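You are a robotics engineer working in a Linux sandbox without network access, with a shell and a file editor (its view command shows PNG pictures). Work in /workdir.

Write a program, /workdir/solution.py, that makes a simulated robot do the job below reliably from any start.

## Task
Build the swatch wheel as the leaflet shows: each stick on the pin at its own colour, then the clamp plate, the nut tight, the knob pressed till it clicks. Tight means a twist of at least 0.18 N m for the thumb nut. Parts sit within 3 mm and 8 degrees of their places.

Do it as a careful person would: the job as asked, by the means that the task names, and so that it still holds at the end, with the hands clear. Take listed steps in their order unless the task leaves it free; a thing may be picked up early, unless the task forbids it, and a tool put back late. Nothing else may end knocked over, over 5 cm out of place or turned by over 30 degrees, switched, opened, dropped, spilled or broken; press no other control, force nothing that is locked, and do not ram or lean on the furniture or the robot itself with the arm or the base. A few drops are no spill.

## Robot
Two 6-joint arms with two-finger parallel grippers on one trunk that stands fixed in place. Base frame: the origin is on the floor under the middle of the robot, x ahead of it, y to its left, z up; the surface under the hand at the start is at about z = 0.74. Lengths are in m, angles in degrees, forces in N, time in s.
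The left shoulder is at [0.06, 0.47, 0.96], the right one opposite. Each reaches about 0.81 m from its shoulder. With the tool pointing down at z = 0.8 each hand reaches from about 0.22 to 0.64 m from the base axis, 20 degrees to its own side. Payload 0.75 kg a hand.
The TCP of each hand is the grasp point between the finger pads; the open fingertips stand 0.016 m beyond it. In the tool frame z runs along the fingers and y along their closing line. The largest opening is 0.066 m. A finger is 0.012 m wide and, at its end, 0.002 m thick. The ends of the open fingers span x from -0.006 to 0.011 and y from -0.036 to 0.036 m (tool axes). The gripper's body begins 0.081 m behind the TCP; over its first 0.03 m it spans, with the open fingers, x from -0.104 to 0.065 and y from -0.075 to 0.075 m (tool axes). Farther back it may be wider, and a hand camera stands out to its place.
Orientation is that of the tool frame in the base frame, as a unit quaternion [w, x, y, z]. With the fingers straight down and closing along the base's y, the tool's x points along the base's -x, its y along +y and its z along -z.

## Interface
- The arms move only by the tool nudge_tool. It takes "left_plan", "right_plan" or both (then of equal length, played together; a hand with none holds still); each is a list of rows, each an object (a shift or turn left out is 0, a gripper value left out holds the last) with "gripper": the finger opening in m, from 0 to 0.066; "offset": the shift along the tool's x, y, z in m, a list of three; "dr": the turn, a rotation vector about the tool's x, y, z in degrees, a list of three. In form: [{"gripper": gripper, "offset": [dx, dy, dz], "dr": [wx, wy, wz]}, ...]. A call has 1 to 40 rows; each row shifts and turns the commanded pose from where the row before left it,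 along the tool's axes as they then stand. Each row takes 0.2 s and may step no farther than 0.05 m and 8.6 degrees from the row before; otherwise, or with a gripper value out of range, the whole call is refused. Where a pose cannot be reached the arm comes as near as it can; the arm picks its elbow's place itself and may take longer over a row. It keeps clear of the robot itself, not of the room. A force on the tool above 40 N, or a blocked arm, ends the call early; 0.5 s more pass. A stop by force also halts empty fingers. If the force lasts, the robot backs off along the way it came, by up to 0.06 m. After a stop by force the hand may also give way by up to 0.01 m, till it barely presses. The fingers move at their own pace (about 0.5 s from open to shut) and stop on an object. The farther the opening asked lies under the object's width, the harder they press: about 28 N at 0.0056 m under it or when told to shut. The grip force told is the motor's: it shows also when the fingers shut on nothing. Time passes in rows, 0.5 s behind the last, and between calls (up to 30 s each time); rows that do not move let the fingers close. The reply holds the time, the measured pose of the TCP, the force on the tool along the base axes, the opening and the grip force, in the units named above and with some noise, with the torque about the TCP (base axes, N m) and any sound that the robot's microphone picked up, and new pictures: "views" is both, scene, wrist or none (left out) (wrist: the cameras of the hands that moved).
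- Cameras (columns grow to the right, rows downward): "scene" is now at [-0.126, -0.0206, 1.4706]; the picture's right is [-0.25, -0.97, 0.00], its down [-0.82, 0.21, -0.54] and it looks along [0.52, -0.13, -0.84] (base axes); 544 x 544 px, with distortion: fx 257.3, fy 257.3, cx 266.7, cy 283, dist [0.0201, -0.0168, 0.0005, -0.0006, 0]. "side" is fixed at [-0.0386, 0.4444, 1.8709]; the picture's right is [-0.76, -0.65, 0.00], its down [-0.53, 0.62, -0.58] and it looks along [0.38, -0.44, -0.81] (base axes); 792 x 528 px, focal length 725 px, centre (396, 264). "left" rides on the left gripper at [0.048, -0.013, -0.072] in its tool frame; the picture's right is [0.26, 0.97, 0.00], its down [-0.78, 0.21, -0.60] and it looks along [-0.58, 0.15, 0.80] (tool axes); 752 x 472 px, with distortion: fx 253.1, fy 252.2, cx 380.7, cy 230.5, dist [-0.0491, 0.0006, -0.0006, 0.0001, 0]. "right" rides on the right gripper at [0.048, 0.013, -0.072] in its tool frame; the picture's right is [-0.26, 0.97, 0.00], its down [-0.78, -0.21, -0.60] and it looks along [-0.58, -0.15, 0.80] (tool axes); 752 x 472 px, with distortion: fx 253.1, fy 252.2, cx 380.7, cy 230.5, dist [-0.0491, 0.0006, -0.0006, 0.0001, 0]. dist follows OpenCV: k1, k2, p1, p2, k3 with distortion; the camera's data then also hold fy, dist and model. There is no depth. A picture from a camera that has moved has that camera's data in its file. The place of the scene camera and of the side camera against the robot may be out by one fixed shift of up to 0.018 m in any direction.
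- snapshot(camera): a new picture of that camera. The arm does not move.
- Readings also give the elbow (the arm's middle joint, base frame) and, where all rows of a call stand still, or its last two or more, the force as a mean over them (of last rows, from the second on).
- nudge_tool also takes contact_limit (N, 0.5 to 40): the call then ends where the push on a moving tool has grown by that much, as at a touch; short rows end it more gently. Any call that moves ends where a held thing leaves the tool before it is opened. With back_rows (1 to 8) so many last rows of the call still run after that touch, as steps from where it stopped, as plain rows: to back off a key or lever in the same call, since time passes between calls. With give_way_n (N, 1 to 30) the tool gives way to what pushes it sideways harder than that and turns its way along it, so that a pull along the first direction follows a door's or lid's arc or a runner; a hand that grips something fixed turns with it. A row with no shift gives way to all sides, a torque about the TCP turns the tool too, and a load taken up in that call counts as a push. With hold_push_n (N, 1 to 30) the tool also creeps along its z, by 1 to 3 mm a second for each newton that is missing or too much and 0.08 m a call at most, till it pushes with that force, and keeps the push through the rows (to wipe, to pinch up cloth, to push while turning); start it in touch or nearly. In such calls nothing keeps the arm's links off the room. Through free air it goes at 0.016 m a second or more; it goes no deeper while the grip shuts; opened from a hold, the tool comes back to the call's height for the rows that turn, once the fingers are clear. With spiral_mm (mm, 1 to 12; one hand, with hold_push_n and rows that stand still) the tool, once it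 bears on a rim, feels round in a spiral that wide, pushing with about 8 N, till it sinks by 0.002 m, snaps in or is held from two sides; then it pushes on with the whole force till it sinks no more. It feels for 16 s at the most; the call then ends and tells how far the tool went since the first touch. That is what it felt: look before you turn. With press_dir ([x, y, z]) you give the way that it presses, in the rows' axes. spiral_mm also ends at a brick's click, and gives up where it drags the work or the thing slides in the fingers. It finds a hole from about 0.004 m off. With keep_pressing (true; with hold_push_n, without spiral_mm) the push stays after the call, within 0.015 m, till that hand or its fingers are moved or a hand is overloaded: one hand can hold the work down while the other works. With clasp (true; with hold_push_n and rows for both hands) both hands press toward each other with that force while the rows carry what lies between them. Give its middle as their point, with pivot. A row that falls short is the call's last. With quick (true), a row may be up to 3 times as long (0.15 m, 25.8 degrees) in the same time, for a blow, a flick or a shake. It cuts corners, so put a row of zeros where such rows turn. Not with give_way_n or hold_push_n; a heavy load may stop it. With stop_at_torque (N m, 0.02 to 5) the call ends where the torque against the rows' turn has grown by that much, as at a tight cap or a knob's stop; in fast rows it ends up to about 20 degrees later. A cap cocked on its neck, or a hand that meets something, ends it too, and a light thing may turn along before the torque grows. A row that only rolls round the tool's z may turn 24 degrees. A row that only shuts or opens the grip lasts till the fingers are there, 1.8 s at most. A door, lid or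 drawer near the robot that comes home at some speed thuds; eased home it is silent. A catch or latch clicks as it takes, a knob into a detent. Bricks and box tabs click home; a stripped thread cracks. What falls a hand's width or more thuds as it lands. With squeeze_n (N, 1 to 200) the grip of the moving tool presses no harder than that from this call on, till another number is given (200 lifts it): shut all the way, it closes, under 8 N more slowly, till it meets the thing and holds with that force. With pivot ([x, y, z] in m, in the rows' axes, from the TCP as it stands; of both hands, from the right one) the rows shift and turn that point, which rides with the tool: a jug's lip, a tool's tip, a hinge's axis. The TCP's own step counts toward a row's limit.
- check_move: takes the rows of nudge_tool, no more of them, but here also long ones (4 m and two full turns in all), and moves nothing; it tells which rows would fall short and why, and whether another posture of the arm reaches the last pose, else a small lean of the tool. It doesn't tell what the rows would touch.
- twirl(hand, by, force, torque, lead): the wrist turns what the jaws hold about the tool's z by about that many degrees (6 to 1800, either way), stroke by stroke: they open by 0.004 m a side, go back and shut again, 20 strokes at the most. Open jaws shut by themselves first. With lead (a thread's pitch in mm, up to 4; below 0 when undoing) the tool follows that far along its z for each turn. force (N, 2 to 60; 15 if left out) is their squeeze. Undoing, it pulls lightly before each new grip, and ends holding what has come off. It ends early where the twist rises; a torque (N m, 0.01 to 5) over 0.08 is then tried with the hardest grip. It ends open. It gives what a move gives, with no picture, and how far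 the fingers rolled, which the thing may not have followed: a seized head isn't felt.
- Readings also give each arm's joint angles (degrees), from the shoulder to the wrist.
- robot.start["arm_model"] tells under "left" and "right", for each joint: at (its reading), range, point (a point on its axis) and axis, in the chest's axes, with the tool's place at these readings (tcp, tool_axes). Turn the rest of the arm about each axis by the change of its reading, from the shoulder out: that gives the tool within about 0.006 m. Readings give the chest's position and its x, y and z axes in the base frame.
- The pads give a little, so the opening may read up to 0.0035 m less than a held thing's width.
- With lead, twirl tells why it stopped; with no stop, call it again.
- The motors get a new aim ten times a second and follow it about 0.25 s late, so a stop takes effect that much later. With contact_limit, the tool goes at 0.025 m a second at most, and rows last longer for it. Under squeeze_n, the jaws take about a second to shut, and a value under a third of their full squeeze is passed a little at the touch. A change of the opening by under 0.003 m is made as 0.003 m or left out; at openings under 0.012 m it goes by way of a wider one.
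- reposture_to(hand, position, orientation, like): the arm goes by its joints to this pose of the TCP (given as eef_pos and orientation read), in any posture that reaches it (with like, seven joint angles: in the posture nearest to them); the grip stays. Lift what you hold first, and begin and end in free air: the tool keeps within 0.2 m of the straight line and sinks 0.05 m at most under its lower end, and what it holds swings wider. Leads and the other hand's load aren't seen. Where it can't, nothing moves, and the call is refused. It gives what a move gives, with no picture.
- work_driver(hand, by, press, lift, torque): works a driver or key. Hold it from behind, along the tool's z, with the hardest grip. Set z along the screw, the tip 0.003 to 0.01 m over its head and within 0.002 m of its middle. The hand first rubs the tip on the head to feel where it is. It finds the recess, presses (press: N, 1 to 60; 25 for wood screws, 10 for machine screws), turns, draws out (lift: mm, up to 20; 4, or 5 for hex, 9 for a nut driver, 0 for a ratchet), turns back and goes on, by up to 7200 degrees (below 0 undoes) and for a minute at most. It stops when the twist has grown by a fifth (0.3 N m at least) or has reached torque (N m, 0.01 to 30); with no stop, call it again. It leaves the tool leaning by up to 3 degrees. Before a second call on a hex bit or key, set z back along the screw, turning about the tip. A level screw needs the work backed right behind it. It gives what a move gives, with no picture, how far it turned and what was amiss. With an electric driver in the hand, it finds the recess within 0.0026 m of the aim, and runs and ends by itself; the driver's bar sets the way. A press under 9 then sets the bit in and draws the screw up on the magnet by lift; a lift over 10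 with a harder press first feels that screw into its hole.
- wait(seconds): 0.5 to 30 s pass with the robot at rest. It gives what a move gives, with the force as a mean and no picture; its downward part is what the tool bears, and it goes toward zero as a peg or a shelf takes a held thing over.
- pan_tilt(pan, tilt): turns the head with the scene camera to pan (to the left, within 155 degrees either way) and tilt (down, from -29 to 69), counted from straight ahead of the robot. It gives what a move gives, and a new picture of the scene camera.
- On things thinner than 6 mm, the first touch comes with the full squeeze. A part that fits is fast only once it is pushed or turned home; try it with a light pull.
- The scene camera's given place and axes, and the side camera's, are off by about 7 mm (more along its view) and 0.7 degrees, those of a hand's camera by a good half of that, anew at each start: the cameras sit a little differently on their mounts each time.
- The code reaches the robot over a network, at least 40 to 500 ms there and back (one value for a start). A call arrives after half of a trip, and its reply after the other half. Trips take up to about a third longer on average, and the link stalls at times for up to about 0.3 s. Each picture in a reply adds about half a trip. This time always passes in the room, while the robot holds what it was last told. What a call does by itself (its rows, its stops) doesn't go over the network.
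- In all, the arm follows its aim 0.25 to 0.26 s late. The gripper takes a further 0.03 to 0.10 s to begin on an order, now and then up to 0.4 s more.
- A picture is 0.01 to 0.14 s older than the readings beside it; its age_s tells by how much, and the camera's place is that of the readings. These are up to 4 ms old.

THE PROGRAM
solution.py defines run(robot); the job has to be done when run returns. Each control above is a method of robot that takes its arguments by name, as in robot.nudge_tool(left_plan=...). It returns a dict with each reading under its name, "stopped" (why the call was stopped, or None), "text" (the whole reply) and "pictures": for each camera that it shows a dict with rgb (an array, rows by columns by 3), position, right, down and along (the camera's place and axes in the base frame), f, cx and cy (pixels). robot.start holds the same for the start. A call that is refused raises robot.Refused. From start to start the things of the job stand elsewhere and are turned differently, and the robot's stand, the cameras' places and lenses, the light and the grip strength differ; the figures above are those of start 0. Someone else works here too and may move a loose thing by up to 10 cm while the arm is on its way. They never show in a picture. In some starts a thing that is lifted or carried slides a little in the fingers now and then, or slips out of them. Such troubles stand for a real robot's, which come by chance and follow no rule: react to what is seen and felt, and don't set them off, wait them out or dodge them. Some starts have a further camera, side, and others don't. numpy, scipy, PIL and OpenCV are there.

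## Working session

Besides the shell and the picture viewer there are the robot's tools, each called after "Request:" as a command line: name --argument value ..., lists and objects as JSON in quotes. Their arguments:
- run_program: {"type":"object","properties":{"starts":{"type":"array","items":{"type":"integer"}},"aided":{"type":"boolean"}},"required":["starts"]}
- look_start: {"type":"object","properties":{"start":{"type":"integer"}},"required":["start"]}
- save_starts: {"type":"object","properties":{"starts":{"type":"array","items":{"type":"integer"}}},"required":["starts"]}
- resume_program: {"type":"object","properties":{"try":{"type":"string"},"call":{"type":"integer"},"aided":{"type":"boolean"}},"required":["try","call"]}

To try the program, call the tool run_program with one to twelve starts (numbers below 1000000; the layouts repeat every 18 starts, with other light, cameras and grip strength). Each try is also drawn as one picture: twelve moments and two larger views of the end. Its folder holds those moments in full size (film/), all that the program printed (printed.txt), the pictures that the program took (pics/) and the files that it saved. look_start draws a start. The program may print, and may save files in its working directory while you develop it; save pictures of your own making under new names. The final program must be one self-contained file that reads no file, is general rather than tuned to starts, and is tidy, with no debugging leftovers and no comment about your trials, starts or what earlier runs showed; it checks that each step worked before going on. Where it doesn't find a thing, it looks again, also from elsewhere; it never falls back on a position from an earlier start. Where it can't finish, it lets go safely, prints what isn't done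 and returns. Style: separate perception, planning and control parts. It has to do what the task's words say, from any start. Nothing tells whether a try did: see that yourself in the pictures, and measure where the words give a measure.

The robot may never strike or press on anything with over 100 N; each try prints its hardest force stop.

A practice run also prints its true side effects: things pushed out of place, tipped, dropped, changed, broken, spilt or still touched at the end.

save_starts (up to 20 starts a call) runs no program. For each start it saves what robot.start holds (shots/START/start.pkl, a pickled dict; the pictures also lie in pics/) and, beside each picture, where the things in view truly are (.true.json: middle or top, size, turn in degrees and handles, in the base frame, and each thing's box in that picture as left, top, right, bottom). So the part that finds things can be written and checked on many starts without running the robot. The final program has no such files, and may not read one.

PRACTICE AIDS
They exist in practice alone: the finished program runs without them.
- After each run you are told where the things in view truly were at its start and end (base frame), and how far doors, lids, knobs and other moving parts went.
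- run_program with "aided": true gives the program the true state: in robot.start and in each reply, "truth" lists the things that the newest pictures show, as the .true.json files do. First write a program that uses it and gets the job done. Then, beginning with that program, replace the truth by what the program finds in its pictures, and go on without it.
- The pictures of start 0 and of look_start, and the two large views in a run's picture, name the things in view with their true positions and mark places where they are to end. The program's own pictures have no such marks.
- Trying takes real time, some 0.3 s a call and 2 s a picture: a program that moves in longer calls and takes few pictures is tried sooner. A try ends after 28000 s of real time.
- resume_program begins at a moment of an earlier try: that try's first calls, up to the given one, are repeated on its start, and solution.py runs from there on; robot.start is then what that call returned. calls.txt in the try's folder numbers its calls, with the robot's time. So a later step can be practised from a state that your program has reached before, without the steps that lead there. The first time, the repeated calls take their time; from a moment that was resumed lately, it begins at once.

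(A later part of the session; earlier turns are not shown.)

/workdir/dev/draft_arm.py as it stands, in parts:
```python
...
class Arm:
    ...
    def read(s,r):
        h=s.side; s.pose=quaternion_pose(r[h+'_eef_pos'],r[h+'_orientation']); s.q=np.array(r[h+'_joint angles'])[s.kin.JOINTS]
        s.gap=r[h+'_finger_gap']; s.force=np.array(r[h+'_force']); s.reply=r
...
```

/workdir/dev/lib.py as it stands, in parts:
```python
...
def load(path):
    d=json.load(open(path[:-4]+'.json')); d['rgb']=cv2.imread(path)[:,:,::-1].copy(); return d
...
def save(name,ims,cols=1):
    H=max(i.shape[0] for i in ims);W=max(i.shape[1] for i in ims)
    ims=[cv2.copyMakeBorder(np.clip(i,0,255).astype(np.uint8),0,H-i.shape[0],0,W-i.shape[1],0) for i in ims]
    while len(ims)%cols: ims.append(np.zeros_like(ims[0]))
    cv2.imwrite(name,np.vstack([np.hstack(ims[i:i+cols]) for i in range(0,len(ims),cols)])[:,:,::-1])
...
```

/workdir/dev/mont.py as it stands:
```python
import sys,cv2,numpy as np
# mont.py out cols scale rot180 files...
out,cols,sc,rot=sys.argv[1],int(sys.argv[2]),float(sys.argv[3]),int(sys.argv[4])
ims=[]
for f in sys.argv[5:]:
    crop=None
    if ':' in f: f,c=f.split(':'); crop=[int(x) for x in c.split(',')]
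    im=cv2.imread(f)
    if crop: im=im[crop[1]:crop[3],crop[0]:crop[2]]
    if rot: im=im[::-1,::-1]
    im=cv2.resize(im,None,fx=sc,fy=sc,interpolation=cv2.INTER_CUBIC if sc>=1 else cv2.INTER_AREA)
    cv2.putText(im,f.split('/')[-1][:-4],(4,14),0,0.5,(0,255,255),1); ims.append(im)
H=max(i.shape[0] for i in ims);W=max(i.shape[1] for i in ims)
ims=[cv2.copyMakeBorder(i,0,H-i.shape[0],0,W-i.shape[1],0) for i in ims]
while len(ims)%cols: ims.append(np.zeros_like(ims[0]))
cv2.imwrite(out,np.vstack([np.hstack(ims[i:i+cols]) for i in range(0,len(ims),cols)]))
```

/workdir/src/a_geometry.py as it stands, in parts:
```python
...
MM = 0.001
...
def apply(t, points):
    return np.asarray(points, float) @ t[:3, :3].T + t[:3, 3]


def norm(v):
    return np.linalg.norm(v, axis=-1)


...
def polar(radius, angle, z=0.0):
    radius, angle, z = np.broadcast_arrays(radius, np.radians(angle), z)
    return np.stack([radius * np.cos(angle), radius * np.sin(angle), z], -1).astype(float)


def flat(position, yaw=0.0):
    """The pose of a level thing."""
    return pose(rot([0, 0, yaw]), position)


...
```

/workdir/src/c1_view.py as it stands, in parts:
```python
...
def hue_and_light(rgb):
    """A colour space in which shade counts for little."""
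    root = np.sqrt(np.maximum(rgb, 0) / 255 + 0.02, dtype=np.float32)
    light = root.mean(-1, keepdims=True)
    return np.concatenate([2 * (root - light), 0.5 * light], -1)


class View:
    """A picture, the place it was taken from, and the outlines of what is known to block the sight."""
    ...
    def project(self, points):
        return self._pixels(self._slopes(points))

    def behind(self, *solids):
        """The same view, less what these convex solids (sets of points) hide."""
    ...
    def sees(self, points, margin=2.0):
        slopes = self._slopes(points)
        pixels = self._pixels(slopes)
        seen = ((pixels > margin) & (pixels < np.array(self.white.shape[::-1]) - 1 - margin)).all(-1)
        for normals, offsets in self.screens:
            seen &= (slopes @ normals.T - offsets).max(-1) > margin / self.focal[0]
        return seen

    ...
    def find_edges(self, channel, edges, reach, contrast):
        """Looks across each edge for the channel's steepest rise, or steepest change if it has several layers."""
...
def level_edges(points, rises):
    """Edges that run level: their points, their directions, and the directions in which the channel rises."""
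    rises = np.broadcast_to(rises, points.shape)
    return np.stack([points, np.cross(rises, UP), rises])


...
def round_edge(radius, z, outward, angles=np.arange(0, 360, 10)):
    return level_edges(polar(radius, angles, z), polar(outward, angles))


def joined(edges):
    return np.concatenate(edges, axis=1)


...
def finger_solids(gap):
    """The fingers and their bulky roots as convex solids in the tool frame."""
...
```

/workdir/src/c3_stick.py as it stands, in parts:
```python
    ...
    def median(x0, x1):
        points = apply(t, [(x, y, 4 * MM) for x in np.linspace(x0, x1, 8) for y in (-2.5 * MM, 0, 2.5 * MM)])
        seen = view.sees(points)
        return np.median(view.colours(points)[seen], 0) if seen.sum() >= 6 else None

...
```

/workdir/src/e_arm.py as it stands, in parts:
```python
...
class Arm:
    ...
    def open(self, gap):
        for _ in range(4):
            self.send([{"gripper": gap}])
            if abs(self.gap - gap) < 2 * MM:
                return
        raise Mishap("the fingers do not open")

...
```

Request:
run_program --starts '[4]' --aided true

```text
start 4: the program ran to its end; ended at 109 s after 95 calls; force stops 0; side effects: none; picture: runs/011_start4/film.png
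truly, at the start (base frame, m): swatch wheel base middle [0.57, -0.015, 0.784], turned -88.0 degrees; swatch stick middle [0.508, -0.256, 0.759], turned -179.0 degrees; swatch stick middle [0.496, 0.295, 0.759], turned 180.0 degrees; swatch stick middle [0.507, -0.186, 0.759], turned -179.0 degrees; swatch stick middle [0.496, 0.225, 0.759], turned 180.0 degrees; swatch stick middle [0.509, -0.326, 0.759], turned -179.0 degrees; swatch stick middle [0.496, 0.33, 0.759], turned 180.0 degrees; swatch stick middle [0.507, -0.221, 0.759], turned -179.0 degrees; swatch stick middle [0.496, 0.19, 0.759], turned 180.0 degrees; swatch stick middle [0.508, -0.291, 0.759], turned -179.0 degrees; swatch stick middle [0.496, 0.26, 0.759], turned 180.0 degrees; clamp plate middle [0.627, 0.232, 0.756], turned 88.0 degrees; thumb nut middle [0.62, -0.188, 0.752], turned -152.0 degrees; gem knob middle [0.576, -0.41, 0.752], turned -26.0 degrees; left swatch board middle [0.545, 0.26, 0.748], turned -90.0 degrees; right swatch board middle [0.557, -0.256, 0.748], turned -89.0 degrees
truly, at the end (base frame, m): swatch wheel base middle [0.327, -0.035, 0.784], turned -91.0 degrees; swatch stick middle [0.51, -0.258, 0.759], turned 180.0 degrees; swatch stick middle [0.496, 0.295, 0.759], turned 180.0 degrees; swatch stick middle [0.511, -0.188, 0.759], turned 180.0 degrees; swatch stick middle [0.496, 0.225, 0.759], turned 180.0 degrees; swatch stick middle [0.51, -0.328, 0.759], turned 180.0 degrees; swatch stick middle [0.496, 0.33, 0.759], turned 180.0 degrees; swatch stick middle [0.511, -0.223, 0.759], turned 180.0 degrees; swatch stick middle [0.496, 0.19, 0.759], turned 180.0 degrees; swatch stick middle [0.51, -0.293, 0.759], turned 180.0 degrees; swatch stick middle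 [0.496, 0.26, 0.759], turned 180.0 degrees; clamp plate middle [0.346, 0.272, 0.75], turned 73.0 degrees; thumb nut middle [0.364, -0.265, 0.746], turned -146.0 degrees; gem knob middle [0.362, -0.359, 0.752], turned -11.0 degrees; left swatch board middle [0.545, 0.26, 0.748], turned -90.0 degrees; right swatch board middle [0.56, -0.258, 0.748], turned -90.0 degrees
20  11 125   1  42  -1] F [-0.4, -1.3, -6.4] g 49.4 0
  [69 82] r 3 [ 364.9 -357.7  800.6] e [-0.2 -0.1  0.  -0.   0.1 -0.1] q [ 20  15 126   0  38   0] F [2.5, 0.4, 4.2] g 65.4 0
  [70] picture
([0.362, -0.359, 0.752], -11.0, 0)
  [71 84] r 4 [ 365.9 -359.3  875.9] e [ 0.1 -1.7 -0.5  0.  -0.2 -0.1] q [ 20   4 122   0  53  -1] F [-0.1, 1.4, -6.4] g 65.4 0
  [72] picture
clamp plate lean 12
  [73 85] l 3 [333.4 329.8 884.6] e [-0.  -1.7 -0.8  0.1  0.2 -0.2] q [ 27   0 126   0  52 -63] F [0.3, -0.8, -6.7] g 65.9 0
  [74 88] l reposture_to [617.3 235.5 880.4] e [  4.6 -50.9  77.4  -0.5 -18.5 -62.8] q [23 49 48  0 71  0] F [-15.8, 7.1, -0.7] g 65.9 0
  [75] picture
([0.627, 0.232, 0.756], 88.0, 0)
  [76 90] l 8 [628.  232.7 799.7] e [ 0.3 -0.6 -0.   0.  -0.2  0.3] q [23 57 48  0 63  0] F [-0.7, 0.5, 2.8] g 65.9 0
  [77] picture
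  [78 91] l 1 [627.2 232.8 797.4] e [ 0.3 -0.8 -0.1 -0.  -0.1  0.3] q [23 57 48  0 63  0] F [-14.1, 5.9, 1.9] g 40.0 0
  [79 93] l 7 [627.4 231.7 778.6] e [ 0.2 -0.5  0.  -0.1 -0.3  0.3] q [23 59 48  0 61  0] F [3.1, -0.7, 3.5] g 40.0 0
  [80 94] l 3 [627.1 231.5 771.9] e [ 0.2 -0.5  0.2 -0.1 -0.6  0.3] q [23 60 48  0 60  0] F [-4.3, 2.7, 4.8] g 40.0 0
  [81] picture
  [82 95] l 1 [627.8 230.8 771.9] e [ 0.1 -0.3 -0.2 -0.1  0.2  0.3] q [23 60 49  0 60  0] F [-2.0, -0.8, 8.2] g 19.5 33
  [83] picture
([0.628, 0.232, 0.756], 88.0, 0)
  [84 97] l 5 [625.8 230.5 824. ] e [-0.  -3.5 -0.4  0.1 -0.1  0.1] q [23 56 46  0 67  0] F [0.9, 0.1, -5.0] g 19.5 33
  [85] picture
([0.626, 0.232, 0.807], 88.0, 1)
  [86 101] l 15 [342.9 268.6 783.9] e [ 0.3 -0.1  0.3  0.1 -0.6  0.3] q [ 35  16 131   0  21   0] F [3.0, -0.3, 4.4] g 19.5 33
  [87 102] l 5 [342.2 268.6 768. ] e [ 0.1 -0.1  0.3  0.5 -0.7 -0.3] q [ 36  19 131   0  18   1] F [1.6, -0.8, 4.0] g 19.5 33
  [88 103] l 2 [341.9 268.6 766.1] e [ 0.1  0.   0.1  0.6 -0.6 -0.6] q [ 36  20 131   0  17   1] F [0.8, -0.5, 6.8] g 19.5 33
  [89] picture
  [90 105] l 1 [342.5 267.8 766.2] e [ 0.1  0.   0.1  0.2 -0.3 -0.1] q [ 36  20 131   0  17   0] F [0.7, -1.3, 6.2] g 39.5 0
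  [91 106] l 4 [344.4 264.9 823. ] e [-0.  -1.6 -0.4 -0.2 -0.2  0. ] q [ 36  10 130   0  27   0] F [-0.1, 0.1, -7.1] g 39.7 0
  [92 107] l 4 [346.  267.  797.8] e [-0.1 -0.1 -0.4  0.2  0.1 -0.4] q [ 36  19 120   0  40   0] F [-6.5, 5.0, 1.9] g 65.6 0
  [93] picture
([0.346, 0.272, 0.75], 73.0, 0)
  [94 109] l 4 [346.5 265.2 869.2] e [-0.2 -2.3 -0.2  0.4  0.2 -0.3] q [ 36   9 117   0  53   0] F [-0.4, -0.4, -6.9] g 65.6 0
  [95] picture
```

```bash
cd /workdir && cut -c1-170 runs/011_start4/printed.txt | sed -n 5,82p; ls runs/011_start4/pics/*.png | xargs -n1 basename | tr '\n' ' '
```

```text
  [5 8] r reposture_to [551.6 -31.5 964.1] e [-14.5 -44.2  83.3   0.6 -10.4 -63.2] q [42 45 44  0 59  0] F [-13.6, -11.8, -3.0] g 65.9 0
  [6] picture
wheel [569.9 -13.9 783.2] tilt(0.3 0.3) yaw 2.1 s0.98 n159 d[0.3 0.3 0.5 0.6 0.4 0.3] truth ([0.57, -0.015, 0.784], -88.0, 0)
  [7 10] r 5 [572.4 -11.4 850.9] e [-0.  -0.5 -0.7  0.3 -0.6 -0.1] q [42 59 39  0 51  0] F [-14.0, -12.8, 0.7] g 30.1 0
  [8] picture
wheel [570.5 -14.6 783.3] tilt(-0.2 -0.4) yaw 2.2 s0.96 n209 d[0.1 0.1 0.1 0.2 0.1 0.1] truth ([0.57, -0.015, 0.784], -88.0, 0)
  [9 12] r 5 [572.4 -12.1 810.8] e [-0.1 -0.8  0.4  0.1 -0.4  0. ] q [42 61 43  0 44  0] F [2.2, 3.8, 2.3] g 30.1 0
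  [10 13] r 1 [572.9 -12.6 810.7] e [-0.1 -0.8  0.5  0.1 -0.4  0.1] q [42 61 43  0 44  0] F [0.2, -0.1, 3.8] g 5.0 33
  [11 16] r 14 [438.5 -23.  808. ] e [ 0.8 -2.9  0.1  0.  -0.4  0.5] q [ 52  40  85 -14  24  21] F [11.9, 9.9, -6.8] g 5.1 33
  [12 18] r 1 [431.1 -18.2 809. ] e [-0.1 -2.6 -0.3  0.4 -0.2 -0.4] q [ 53  40  86 -14  24  22] F [1.5, 4.1, -5.7] g 30.2 0
  [13 19] r 3 [431.5 -17.7 853.1] e [-0.  -2.9 -0.2 -0.2 -0.4  0.3] q [ 52  35  84 -11  30  19] F [-0.9, 0.5, -5.6] g 30.2 0
  [14 20] r 1 [431.1 -17.4 853.5] e [ 0.  -2.9 -0.2 -0.6 -0.4  0.5] q [ 52  35  84 -11  30  18] F [2.1, 2.7, -3.5] g 65.9 0
  [15] picture
wheel [440.4 -18.9 783.3] tilt(0.2 -0.0) yaw 30.7 s0.96 n237 d[0.1 0.1 0.1 0.1 0.1 0.1] truth ([0.441, -0.019, 0.784], -59.0, 0)
  [16 22] r 8 [443.4 -15.  849.9] e [-0.1 -0.7 -0.3  0.1  0.1  0.1] q [50 56 39  0 81  0] F [-12.6, -15.3, -0.8] g 30.1 0
  [17] picture
wheel [440.6 -18.3 782.9] tilt(0.1 0.0) yaw 31.0 s0.98 n252 d[0.1 0.1 0.1 0.2 0.2 0. ] truth ([0.441, -0.019, 0.784], -59.0, 0)
  [18 24] r 4 [444.  -15.9 809. ] e [-0.  -0.6  0.2 -0.1 -0.3 -0. ] q [50 59 42  0 75  0] F [0.8, 1.4, 3.5] g 30.1 0
  [19 25] r 1 [443.1 -15.4 808.1] e [-0.1 -0.8  0.3 -0.3 -0.4 -0.2] q [50 59 42  0 76  0] F [-0.4, 1.0, 4.9] g 5.1 33
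  [20 28] r 13 [326.9 -33.6 806.2] e [ 1.  -2.7 -0.2  0.9  0.  -0.5] q [59 40 79 -2 57 11] F [11.4, 7.5, -4.0] g 5.3 33
  [21 29] r 1 [317.3 -27.3 807.5] e [-0.1 -2.6 -0.1  0.3 -0.  -0.4] q [60 40 79 -1 57 11] F [6.5, 10.9, -4.4] g 30.2 0
  [22 30] r 4 [316.2 -28.3 851.1] e [-0.1 -2.6 -1.   0.2  0.2 -0.3] q [60 36 77 -1 63 11] F [-0.1, -1.0, -4.9] g 30.2 0
  [23 31] r 1 [316.  -28.  852.1] e [-0.1 -2.5 -1.   0.2  0.2 -0.4] q [60 36 78 -1 63 11] F [2.9, 3.7, -4.3] g 65.9 0
  [24] picture
wheel [326.4 -34.5 783.1] tilt(0.0 -0.2) yaw -1.8 s1.00 n314 d[0.1 0.1 0.1 0.1 0.1 0. ] truth ([0.327, -0.035, 0.784], -91.0, 0)
thumb nut lean 15
  [25 33] r 2 [315.3 -29.5 879.6] e [-0.1 -2.2 -1.4  0.3  0.6 -0.3] q [60 33 76 -1 67 11] F [-0.8, -0.4, -6.1] g 65.9 0
  [26 34] r reposture_to [ 608.1 -193.9  871.6] e [ 33.5 -18.2  24.9  -1.    1.8  11.4] q [27 49 50  0 66  0] F [-14.6, -7.7, -1.2] g 65.9 0
  [27] picture
([0.62, -0.188, 0.752], -152.0, 0)
  [28 36] r 8 [ 620.1 -189.4  795.2] e [ 0.2  0.  -0.6  0.4  0.   0.3] q [27 58 48  0 59  0] F [3.4, 1.9, 4.3] g 65.9 0
  [29] picture
  [30 38] r 1 [ 619.4 -189.6  794. ] e [ 0.2 -0.1 -0.6  0.2 -0.1  0.4] q [26 58 48  0 59  0] F [4.6, 1.7, 2.7] g 49.9 0
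  [31 40] r 8 [ 617.4 -189.6  764.7] e [ 0.1 -0.2 -0.8  0.4 -0.2  0.2] q [27 61 48  0 57  0] F [-10.3, -6.3, 4.1] g 49.9 0
  [32 41] r 2 [ 617.8 -189.4  764.7] e [ 0.1 -0.1 -0.7  0.5 -0.2  0.1] q [27 61 48  0 57  0] F [-10.6, -6.2, 6.3] g 49.9 0
  [33 42] r 2 [ 618.7 -189.1  764.5] e [ 0.1 -0.  -0.7  0.4 -0.1  0.2] q [27 61 48  0 56  0] F [-15.4, -8.1, 7.1] g 49.9 0
  [34] picture
  [35 43] r 1 [ 619.5 -187.4  764.6] e [-0.  -0.3 -0.1  0.4 -0.2 -0.2] q [27 61 48  0 56  0] F [-3.3, -1.1, 5.9] g 27.8 33
  [36] picture
([0.622, -0.186, 0.752], -153.0, 0)
  [37 45] r 5 [ 618.9 -187.5  819.7] e [ 0.  -3.1 -0.6  0.3  0.2 -0.2] q [27 56 46  0 63  0] F [4.6, 1.9, -4.8] g 27.8 33
  [38] picture
([0.621, -0.186, 0.807], -153.0, 0)
  [39 49] r 14 [ 362.2 -268.4  773.8] e [ 0.2 -0.3  0.2 -0.1 -0.3 -0. ] q [ 33  19 129   2  16  -1] F [1.1, -1.1, 2.2] g 27.8 33
  [40 50] r 5 [ 360.3 -268.1  760.6] e [-0.1 -0.2  0.1  0.4 -0.6 -0.8] q [ 34  22 130   2  14  -1] F [0.3, -1.1, 4.8] g 27.8 33
  [41 51] r 2 [ 361.1 -267.5  758.8] e [-0.1 -0.   0.2  0.7 -0.6 -0.9] q [ 34  22 129   2  13  -1] F [-1.2, -0.5, 8.5] g 27.8 33
  [42 52] r 2 [ 361.4 -267.3  758.8] e [-0.2  0.2  0.1  1.  -0.7 -1.3] q [ 34  22 129   1  13  -1] F [-1.4, -1.8, 13.1] g 27.8 33
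  [43] picture
  [44 54] r 1 [ 361.4 -267.2  758.9] e [-0.3  0.2  0.1  1.6 -0.6 -1.9] q [ 34  22 130   1  13   0] F [1.2, 0.8, 0.4] g 49.8 0
  [45 56] r 4 [ 363.6 -268.6  812.9] e [ 0.1 -1.8 -1.   0.   0.5 -0. ] q [ 34  12 129   0  22   1] F [0.7, -0.8, -7.5] g 49.8 0
  [46 57] r 5 [ 363.2 -266.4  787.2] e [ 0.  -0.2 -0.8 -0.2  0.5  0.2] q [ 34  22 117   1  40  -1] F [-7.2, -4.0, 2.6] g 65.8 0
  [47] picture
([0.364, -0.265, 0.746], -146.0, 0)
  [48 59] r 4 [ 364.  -266.3  858.2] e [-0.3 -2.4 -0.7 -0.1  0.4 -0.4] q [ 34  13 114   0  52   0] F [-0.7, -1.0, -6.1] g 65.8 0
  [49] picture
gem knob lean 0
  [50 60] r 3 [ 365.2 -266.1  882.7] e [-0.3 -2.2 -0.7  0.1  0.3 -0.4] q [ 34  10 113   0  56   1] F [0.0, 0.1, -5.9] g 65.8 0
  [51 62] r reposture_to [ 579.6 -409.3  879.5] e [ 26.9 -30.6  45.4  -0.3 -18.4   0.8] q [ 6 39 67  1 75 -1] F [-14.1, -2.4, -0.7] g 65.8 0
  [52] picture
([0.576, -0.41, 0.752], -26.0, 0)
  [53 64] r 8 [ 580.5 -409.2  800. ] e [ 0.1 -0.3 -0.   0.2 -0.   0.1] q [ 7 45 71  0 64  0] F [3.0, 0.1, 3.6] g 65.8 0
  [54] picture
  [55 65] r 1 [ 579.2 -408.2  799.1] e [ 0.1 -0.2 -0.4 -0.   0.1  0.1] q [ 7 45 71  1 64  0] F [-4.7, -1.9, 2.4] g 49.8 0
  [56 68] r 8 [ 579.8 -408.2  773.8] e [ 0.1 -0.4  0.1 -0.  -0.3  0.1] q [ 7 48 71  1 61  0] F [0.5, 0.6, 3.6] g 49.8 0
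  [57 69] r 2 [ 580.2 -408.1  770.9] e [ 0.1 -0.3  0.1 -0.  -0.3  0.1] q [ 7 48 71  1 61  0] F [3.1, 0.2, 2.5] g 49.8 0
  [58] picture
  [59 70] r 1 [ 580.1 -408.2  770.4] e [ 0.1 -0.4  0.2 -0.  -0.4  0.1] q [ 7 48 71  1 61  0] F [-0.5, 0.1, 4.2] g 22.6 33
  [60] picture
([0.575, -0.409, 0.752], -25.0, 0)
  [61 72] r 5 [ 578.9 -408.1  829.6] e [ 0.  -2.7 -0.7 -0.1 -0.1  0.3] q [ 7 42 70  1 68  0] F [-0.9, 0.3, -4.8] g 22.6 33
  [62] picture
([0.574, -0.409, 0.811], -25.0, 0)
  [63 75] r 13 [ 365.5 -358.   786.9] e [ 0.2 -0.1  0.1 -0.1 -0.2  0.5] q [ 20  17 126   1  36  -1] F [2.0, 0.7, 3.5] g 22.6 33
  [64 77] r 5 [ 365.2 -357.7  772.6] e [ 0.1 -0.1 -0.  -0.   0.   0.4] q [ 20  20 127   1  33  -1] F [1.2, 0.4, 2.9] g 22.6 33
  [65 78] r 2 [ 365.4 -357.7  770.5] e [ 0.1 -0.   0.  -0.  -0.1  0.4] q [ 20  20 127   1  33  -1] F [1.4, 0.0, 5.9] g 22.6 33
  [66] picture
  [67 80] r 1 [ 365.4 -357.6  770.5] e [ 0.2 -0.1  0.1 -0.3 -0.2  0.8] q [ 20  20 126   1  33  -2] F [1.6, 0.8, 0.1] g 49.4 0
  [68 81] r 4 [ 367.1 -355.6  825. ] e [-0.  -1.9 -0.6 -0.2  0.1  0.1] q [ 20  11 125   1  42  -1] F [-0.4, -1.3, -6.4] g 49.4 0
000_left.png 000_right.png 000_scene.png 000_side.png 002_left.png 004_right.png 007_right.png 009_right.png 018_right.png 020_right.png 029_right.png 032_right.png 035_right.png 041_right.png 043_right.png 045_right.png 051_right.png 056_right.png 058_right.png 062_right.png 064_right.png 069_right.png 071_right.png 074_right.png 079_right.png 083_right.png 086_right.png 089_left.png 092_left.png 096_left.png 099_left.png 101_left.png 106_left.png 111_left.png 113_left.png 
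```

```bash
cd /workdir && P=runs/011_start4/pics; B=220,60,540,320; python3 dev/mont.py v/m.png 4 1.3 0 $P/032_right.png:$B $P/035_right.png:$B $P/041_right.png:$B $P/043_right.png:$B $P/045_right.png:$B $P/056_right.png:$B $P/058_right.png:$B $P/062_right.png:$B $P/064_right.png:$B $P/069_right.png:$B $P/074_right.png:$B $P/083_right.png:$B && echo ok
```

```text
ok
```

View /workdir/v/m.png

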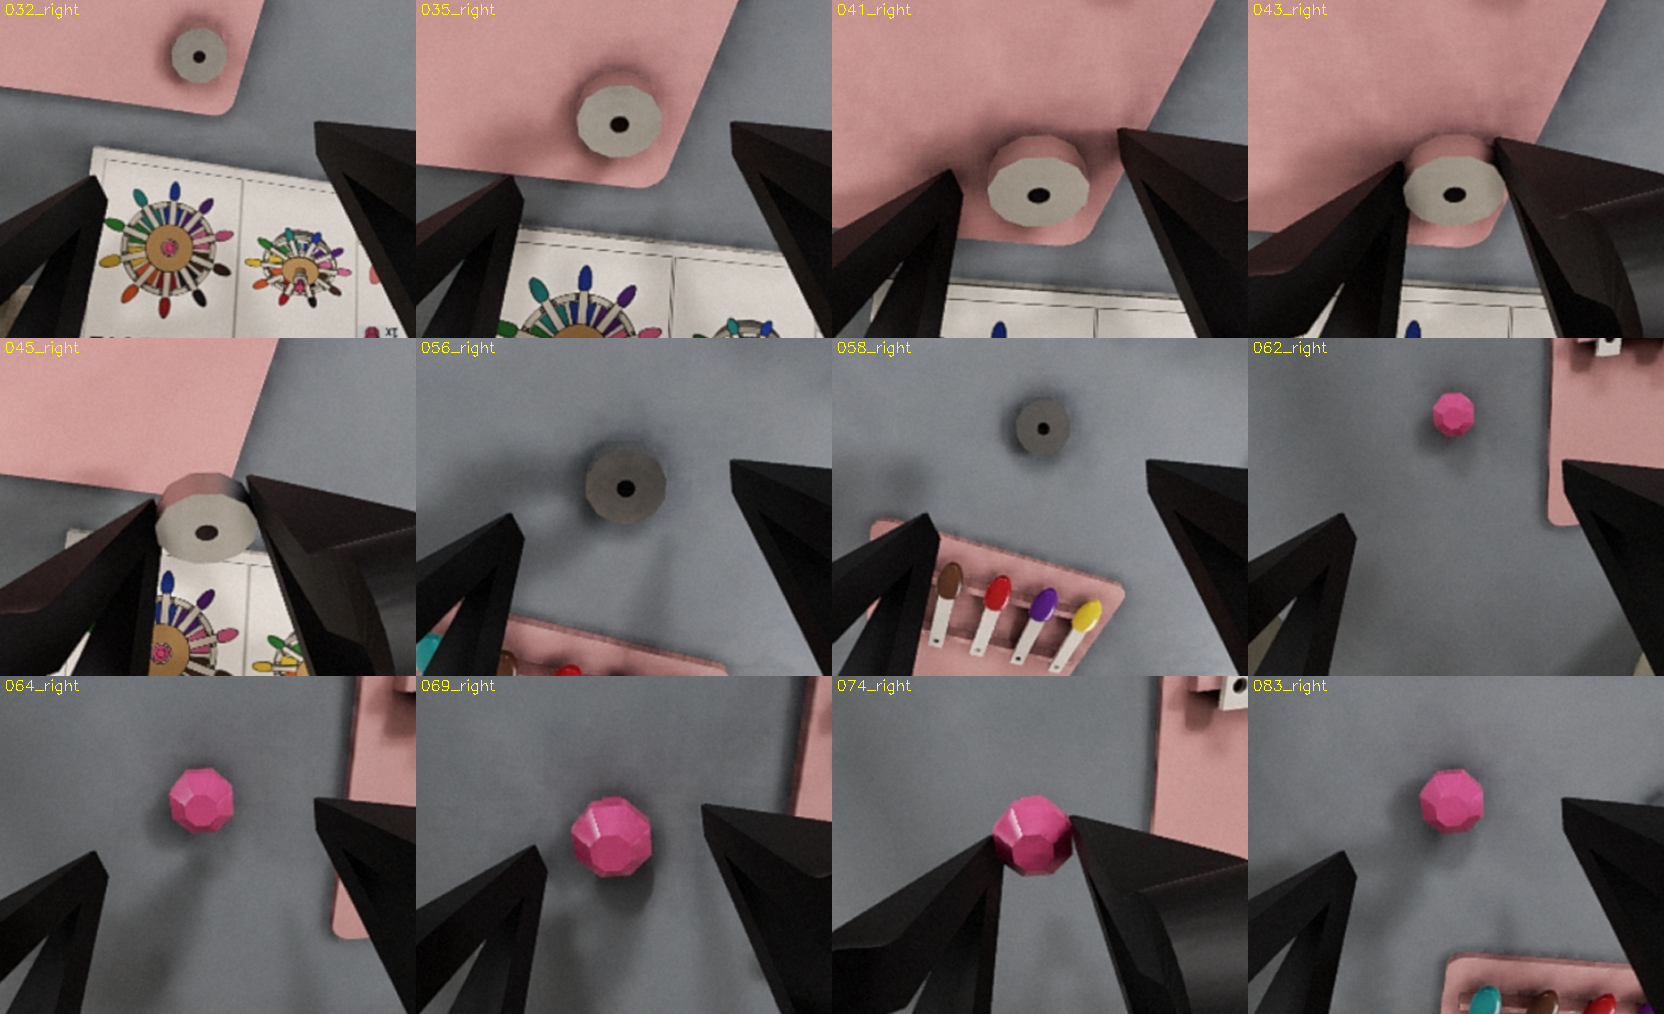

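```bash
cd /workdir && P=runs/011_start4/pics; B=200,0,600,330; python3 dev/mont.py v/m.png 3 1.3 0 $P/089_left.png:$B $P/092_left.png:$B $P/099_left.png:$B $P/101_left.png:$B $P/111_left.png:$B $P/113_left.png:$B && python3 dev/mont.py v/m2.png 2 1.0 0 $P/007_right.png $P/000_side.png $P/029_right.png $P/032_right.png && echo ok; python3 - <<'E'
import json
for t in json.load(open('/workdir/shots/4/pics/000_scene.true.json'))['things'] if isinstance(json.load(open('/workdir/shots/4/pics/000_scene.true.json')),dict) else json.load(open('/workdir/shots/4/pics/000_scene.true.json')):
    if t['name']!='swatch stick': print(t)
E
```

```text
ok
{'name': 'swatch wheel base', 'centre': [0.57, -0.015, 0.784], 'size': [0.158, 0.158, 0.089], 'yaw': -88.0, 'tilt': 0, 'foot_top_z': [0.74, 0.829], 'box': [245, 266, 287, 301]}
{'name': 'clamp plate', 'centre': [0.627, 0.232, 0.756], 'size': [0.08, 0.08, 0.02], 'yaw': 88.0, 'tilt': 0, 'foot_top_z': [0.746, 0.765], 'box': [201, 270, 213, 285]}
{'name': 'thumb nut', 'centre': [0.62, -0.188, 0.752], 'size': [0.029, 0.029, 0.012], 'yaw': -152.0, 'tilt': 0, 'foot_top_z': [0.746, 0.758], 'box': [306, 274, 313, 280]}
{'name': 'gem knob', 'centre': [0.576, -0.41, 0.752], 'size': [0.024, 0.024, 0.024], 'yaw': -26.0, 'tilt': 0, 'foot_top_z': [0.74, 0.764], 'box': [366, 282, 372, 288]}
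{'name': 'left swatch board', 'centre': [0.545, 0.26, 0.748], 'size': [0.19, 0.21, 0.016], 'yaw': -90.0, 'tilt': 0, 'foot_top_z': [0.74, 0.756], 'box': [161, 274, 221, 317]}
{'name': 'right swatch board', 'centre': [0.557, -0.256, 0.748], 'size': [0.19, 0.21, 0.016], 'yaw': -89.0, 'tilt': 0, 'foot_top_z': [0.74, 0.756], 'box': [302, 270, 361, 313]}
```

View /workdir/v/m.png

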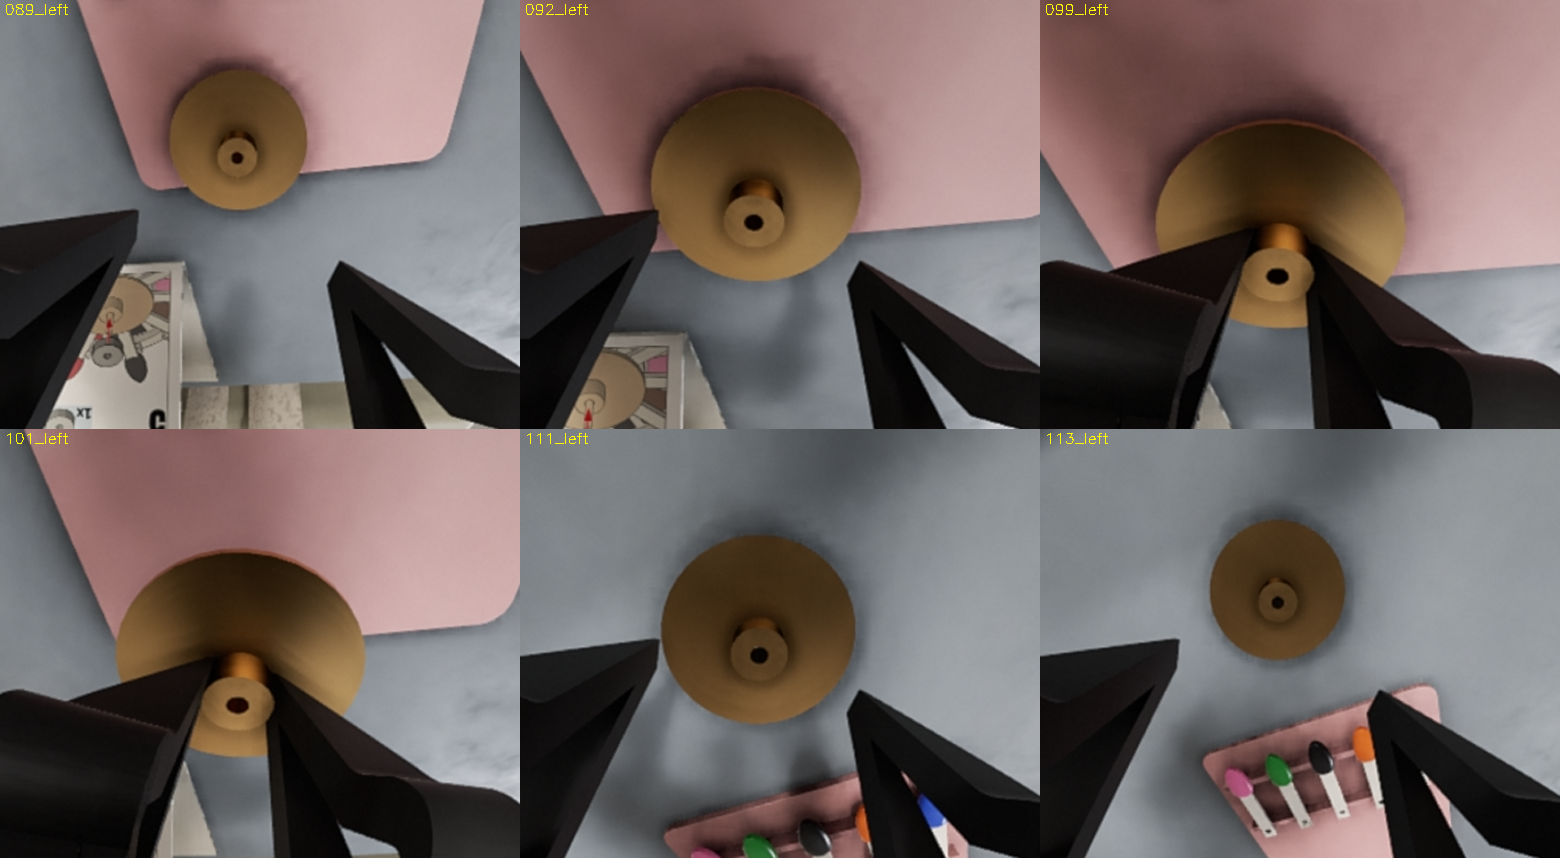

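View /workdir/v/m2.png

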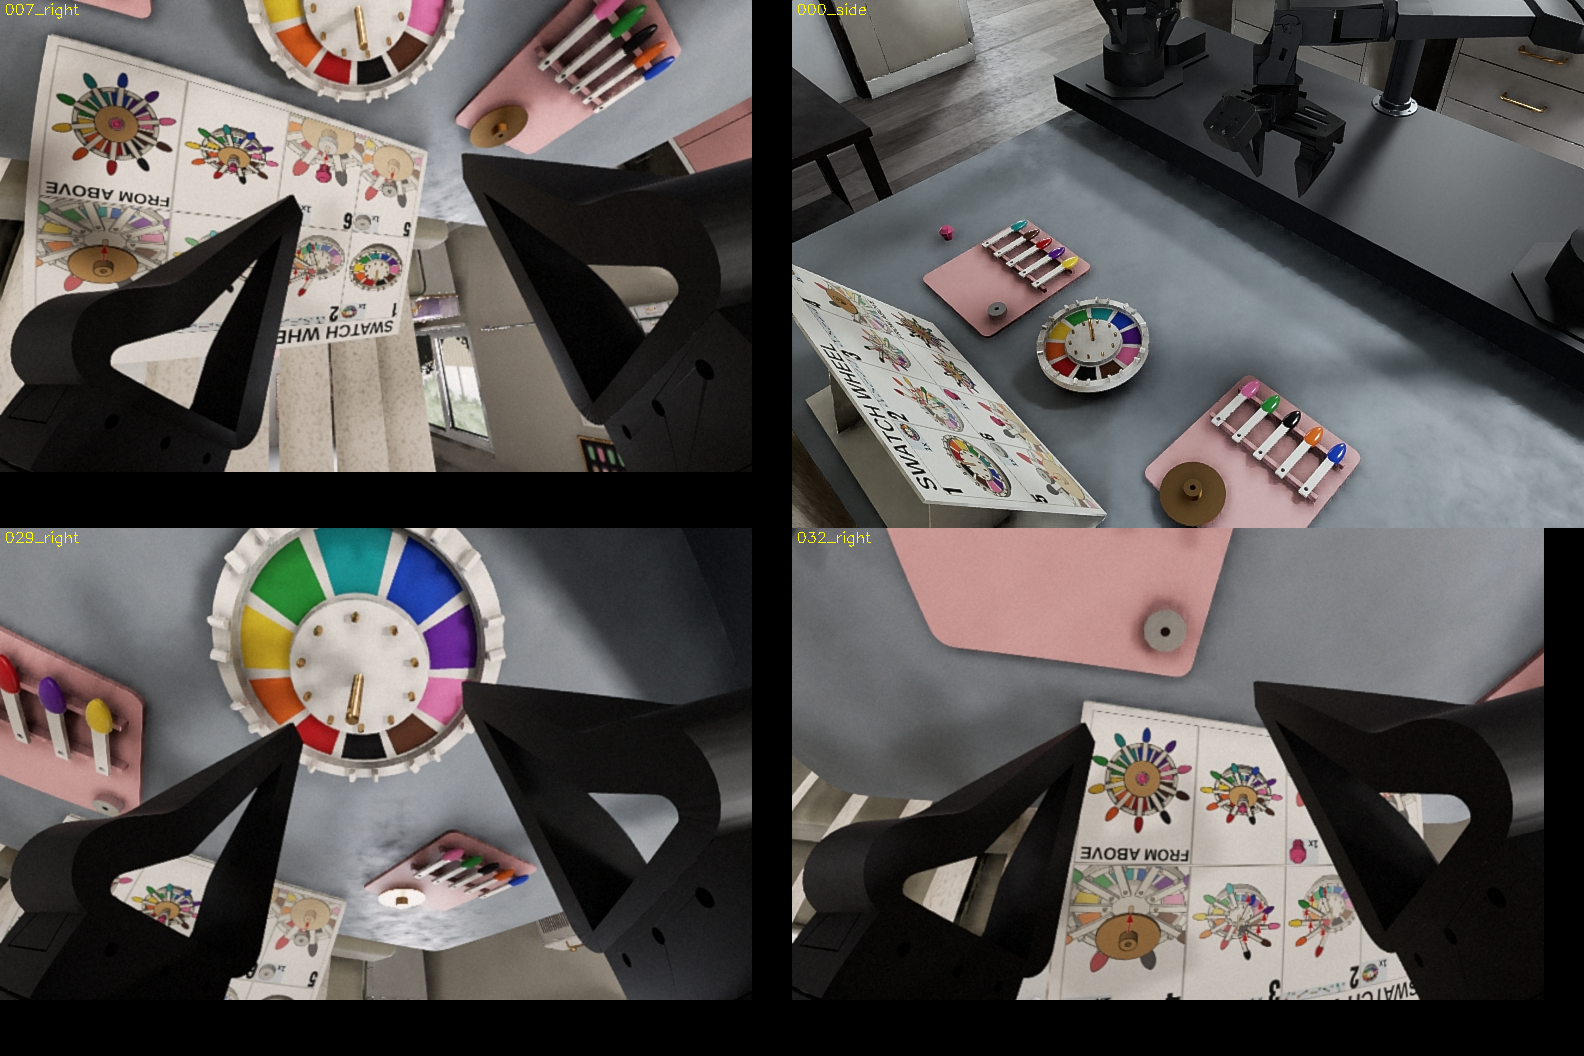

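```bash
cd /workdir && cat >> dev/lib.py <<'E'
def views(run):
    """picture file number -> (view with finger screens, log entry)"""
    L=[e for e in pickle.load(open(run+'/log.pkl','rb')) if e['name']=='snapshot']
    F=[f for f in sorted(glob.glob(run+'/pics/*.png'),key=lambda f:int(os.path.basename(f).split('_')[0])) if not os.path.basename(f).startswith('000')]
    class D(dict):
        def __missing__(s,k):
            f,e=s.src[k]; v=View(load(f),e['pose']@e['mount'],e['gain']).behind(*(apply(e['pose'],x) for x in finger_solids(e['gap']))); v.e=e; s[k]=v; return v
    d=D(); d.src={int(os.path.basename(f).split('_')[0]):(f,e) for f,e in zip(F,L)}; return d
E
cat > dev/v4.py <<'E'
exec(open('/workdir/dev/lib.py').read())
from scipy.optimize import least_squares
V=views('runs/011_start4')
def run(scenes,p0,outline,tag):
    x=np.r_[p0,np.concatenate([s[1] for s in scenes])]; n=len(p0)
    for reach in(8,5,3,2,2):
        obs=[]
        for i,(ks,_) in enumerate(scenes):
            for k in ks:
                v=V[k]; c=x[n+4*i:n+4*i+4]; t=flat(c[:3]*MM,c[3]); E=outline(x[:n]); P=apply(t,E[0]); ok=v.sees(P,reach+1)
                px,ac,f=v.find_edges(hue_and_light(v.rgb),(P,E[1]@t[:3,:3].T,E[2]@t[:3,:3].T),reach,0.02); obs.append((v,i,px,ac,f&ok))
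        def res(x):
            r=[]
            for v,i,px,ac,f in obs:
                c=x[n+4*i:n+4*i+4]; r.append((((v.project(apply(flat(c[:3]*MM,c[3]),outline(x[:n])[0]))-px)*ac).sum(1))[f])
            return np.concatenate(r+[(x[n+2::4]-[s[1][2] for s in scenes])*3,(x[n+3::4]-[s[1][3] for s in scenes])*0.01])
        s=least_squares(res,x,loss='cauchy',f_scale=reach/5); x=s.x
    print(tag,x[:n].round(2),x[n:].reshape(-1,4).round(1),'med',np.median(abs(s.fun)))
A=np.arange(0,360,10)
run([((89,92),(627,232,746,0)),((111,113),(346,272,740,0))],[40,3.5,10,19.5,3.2],lambda p:joined([round_edge(p[0]*MM,p[1]*MM,1),round_edge(p[2]*MM,p[3]*MM,1),round_edge(p[4]*MM,p[3]*MM,1)]),'plate')
def poly(r,z,n,off=0):
    return joined([level_edges(polar(r,a)+polar(np.array([-.6,0,.6])*r*np.tan(np.pi/n),a+90,z),polar(1,a)) for a in np.arange(n)*360/n+off])
for off in(0,15):
  run([((32,35),(620,-188,746,-152)),((56,58),(364,-265,740,-146))],[14,12,3],lambda p:joined([poly(p[0]*MM,p[1]*MM,12,off),round_edge(p[2]*MM,p[1]*MM,1)]),'nut')
ims=[]
for k,c in((32,(576,-410,752)),(20,(576,-410,752)),(45,(576,-410,752)),(56,(576,-410,752)),(58,(576,-410,752)),(83,(576,-410,752)),(4,(576,-410,752)),(69,(576,-410,752)),(74,(574,-409,811)),(79,(362,-359,752))):
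    v=V[k]; c=np.array(c)*MM; u=v.project(c).astype(int); d=norm(c-v.eye); h=int(0.02/d*260)
    if v.sees(c) and min(u)>h: ims.append(cv2.resize(v.rgb[u[1]-h:u[1]+h,u[0]-h:u[0]+h],(400,400),interpolation=cv2.INTER_CUBIC)); print(k,(v.eye-c).round(3))
s=cv2.imread('runs/011_start4/pics/000_side.png')[:,:,::-1]; ims.append(cv2.resize(s[218:248,140:170],(400,400),interpolation=cv2.INTER_CUBIC))
ims.append(cv2.resize(V[32].rgb[295:355,480:540][::-1,::-1],(400,400),interpolation=cv2.INTER_CUBIC))
save('v/m.png',ims,4)
E
python3 dev/v4.py
```

```text
plate [43.64 -0.76 12.23 10.52  3.25] [[634.6 228.2 746.   -2.5]
 [349.9 266.9 736.5  -4.2]] med 0.2969687023244587
nut [13.95 14.35  2.96] [[ 619.1 -188.7  746.  -144. ]
 [ 363.  -265.3  739.  -138.3]] med 0.23990490794907526
nut [13.9  14.23  2.97] [[ 619.2 -188.7  746.  -152.3]
 [ 362.9 -265.3  739.2 -148.1]] med 0.216952725438035
83 [-0.261  0.049  0.121]
4 [-0.258  0.033  0.185]
69 [-0.044  0.01   0.091]
74 [-0.043  0.009  0.092]
79 [-0.046 -0.002  0.091]
```

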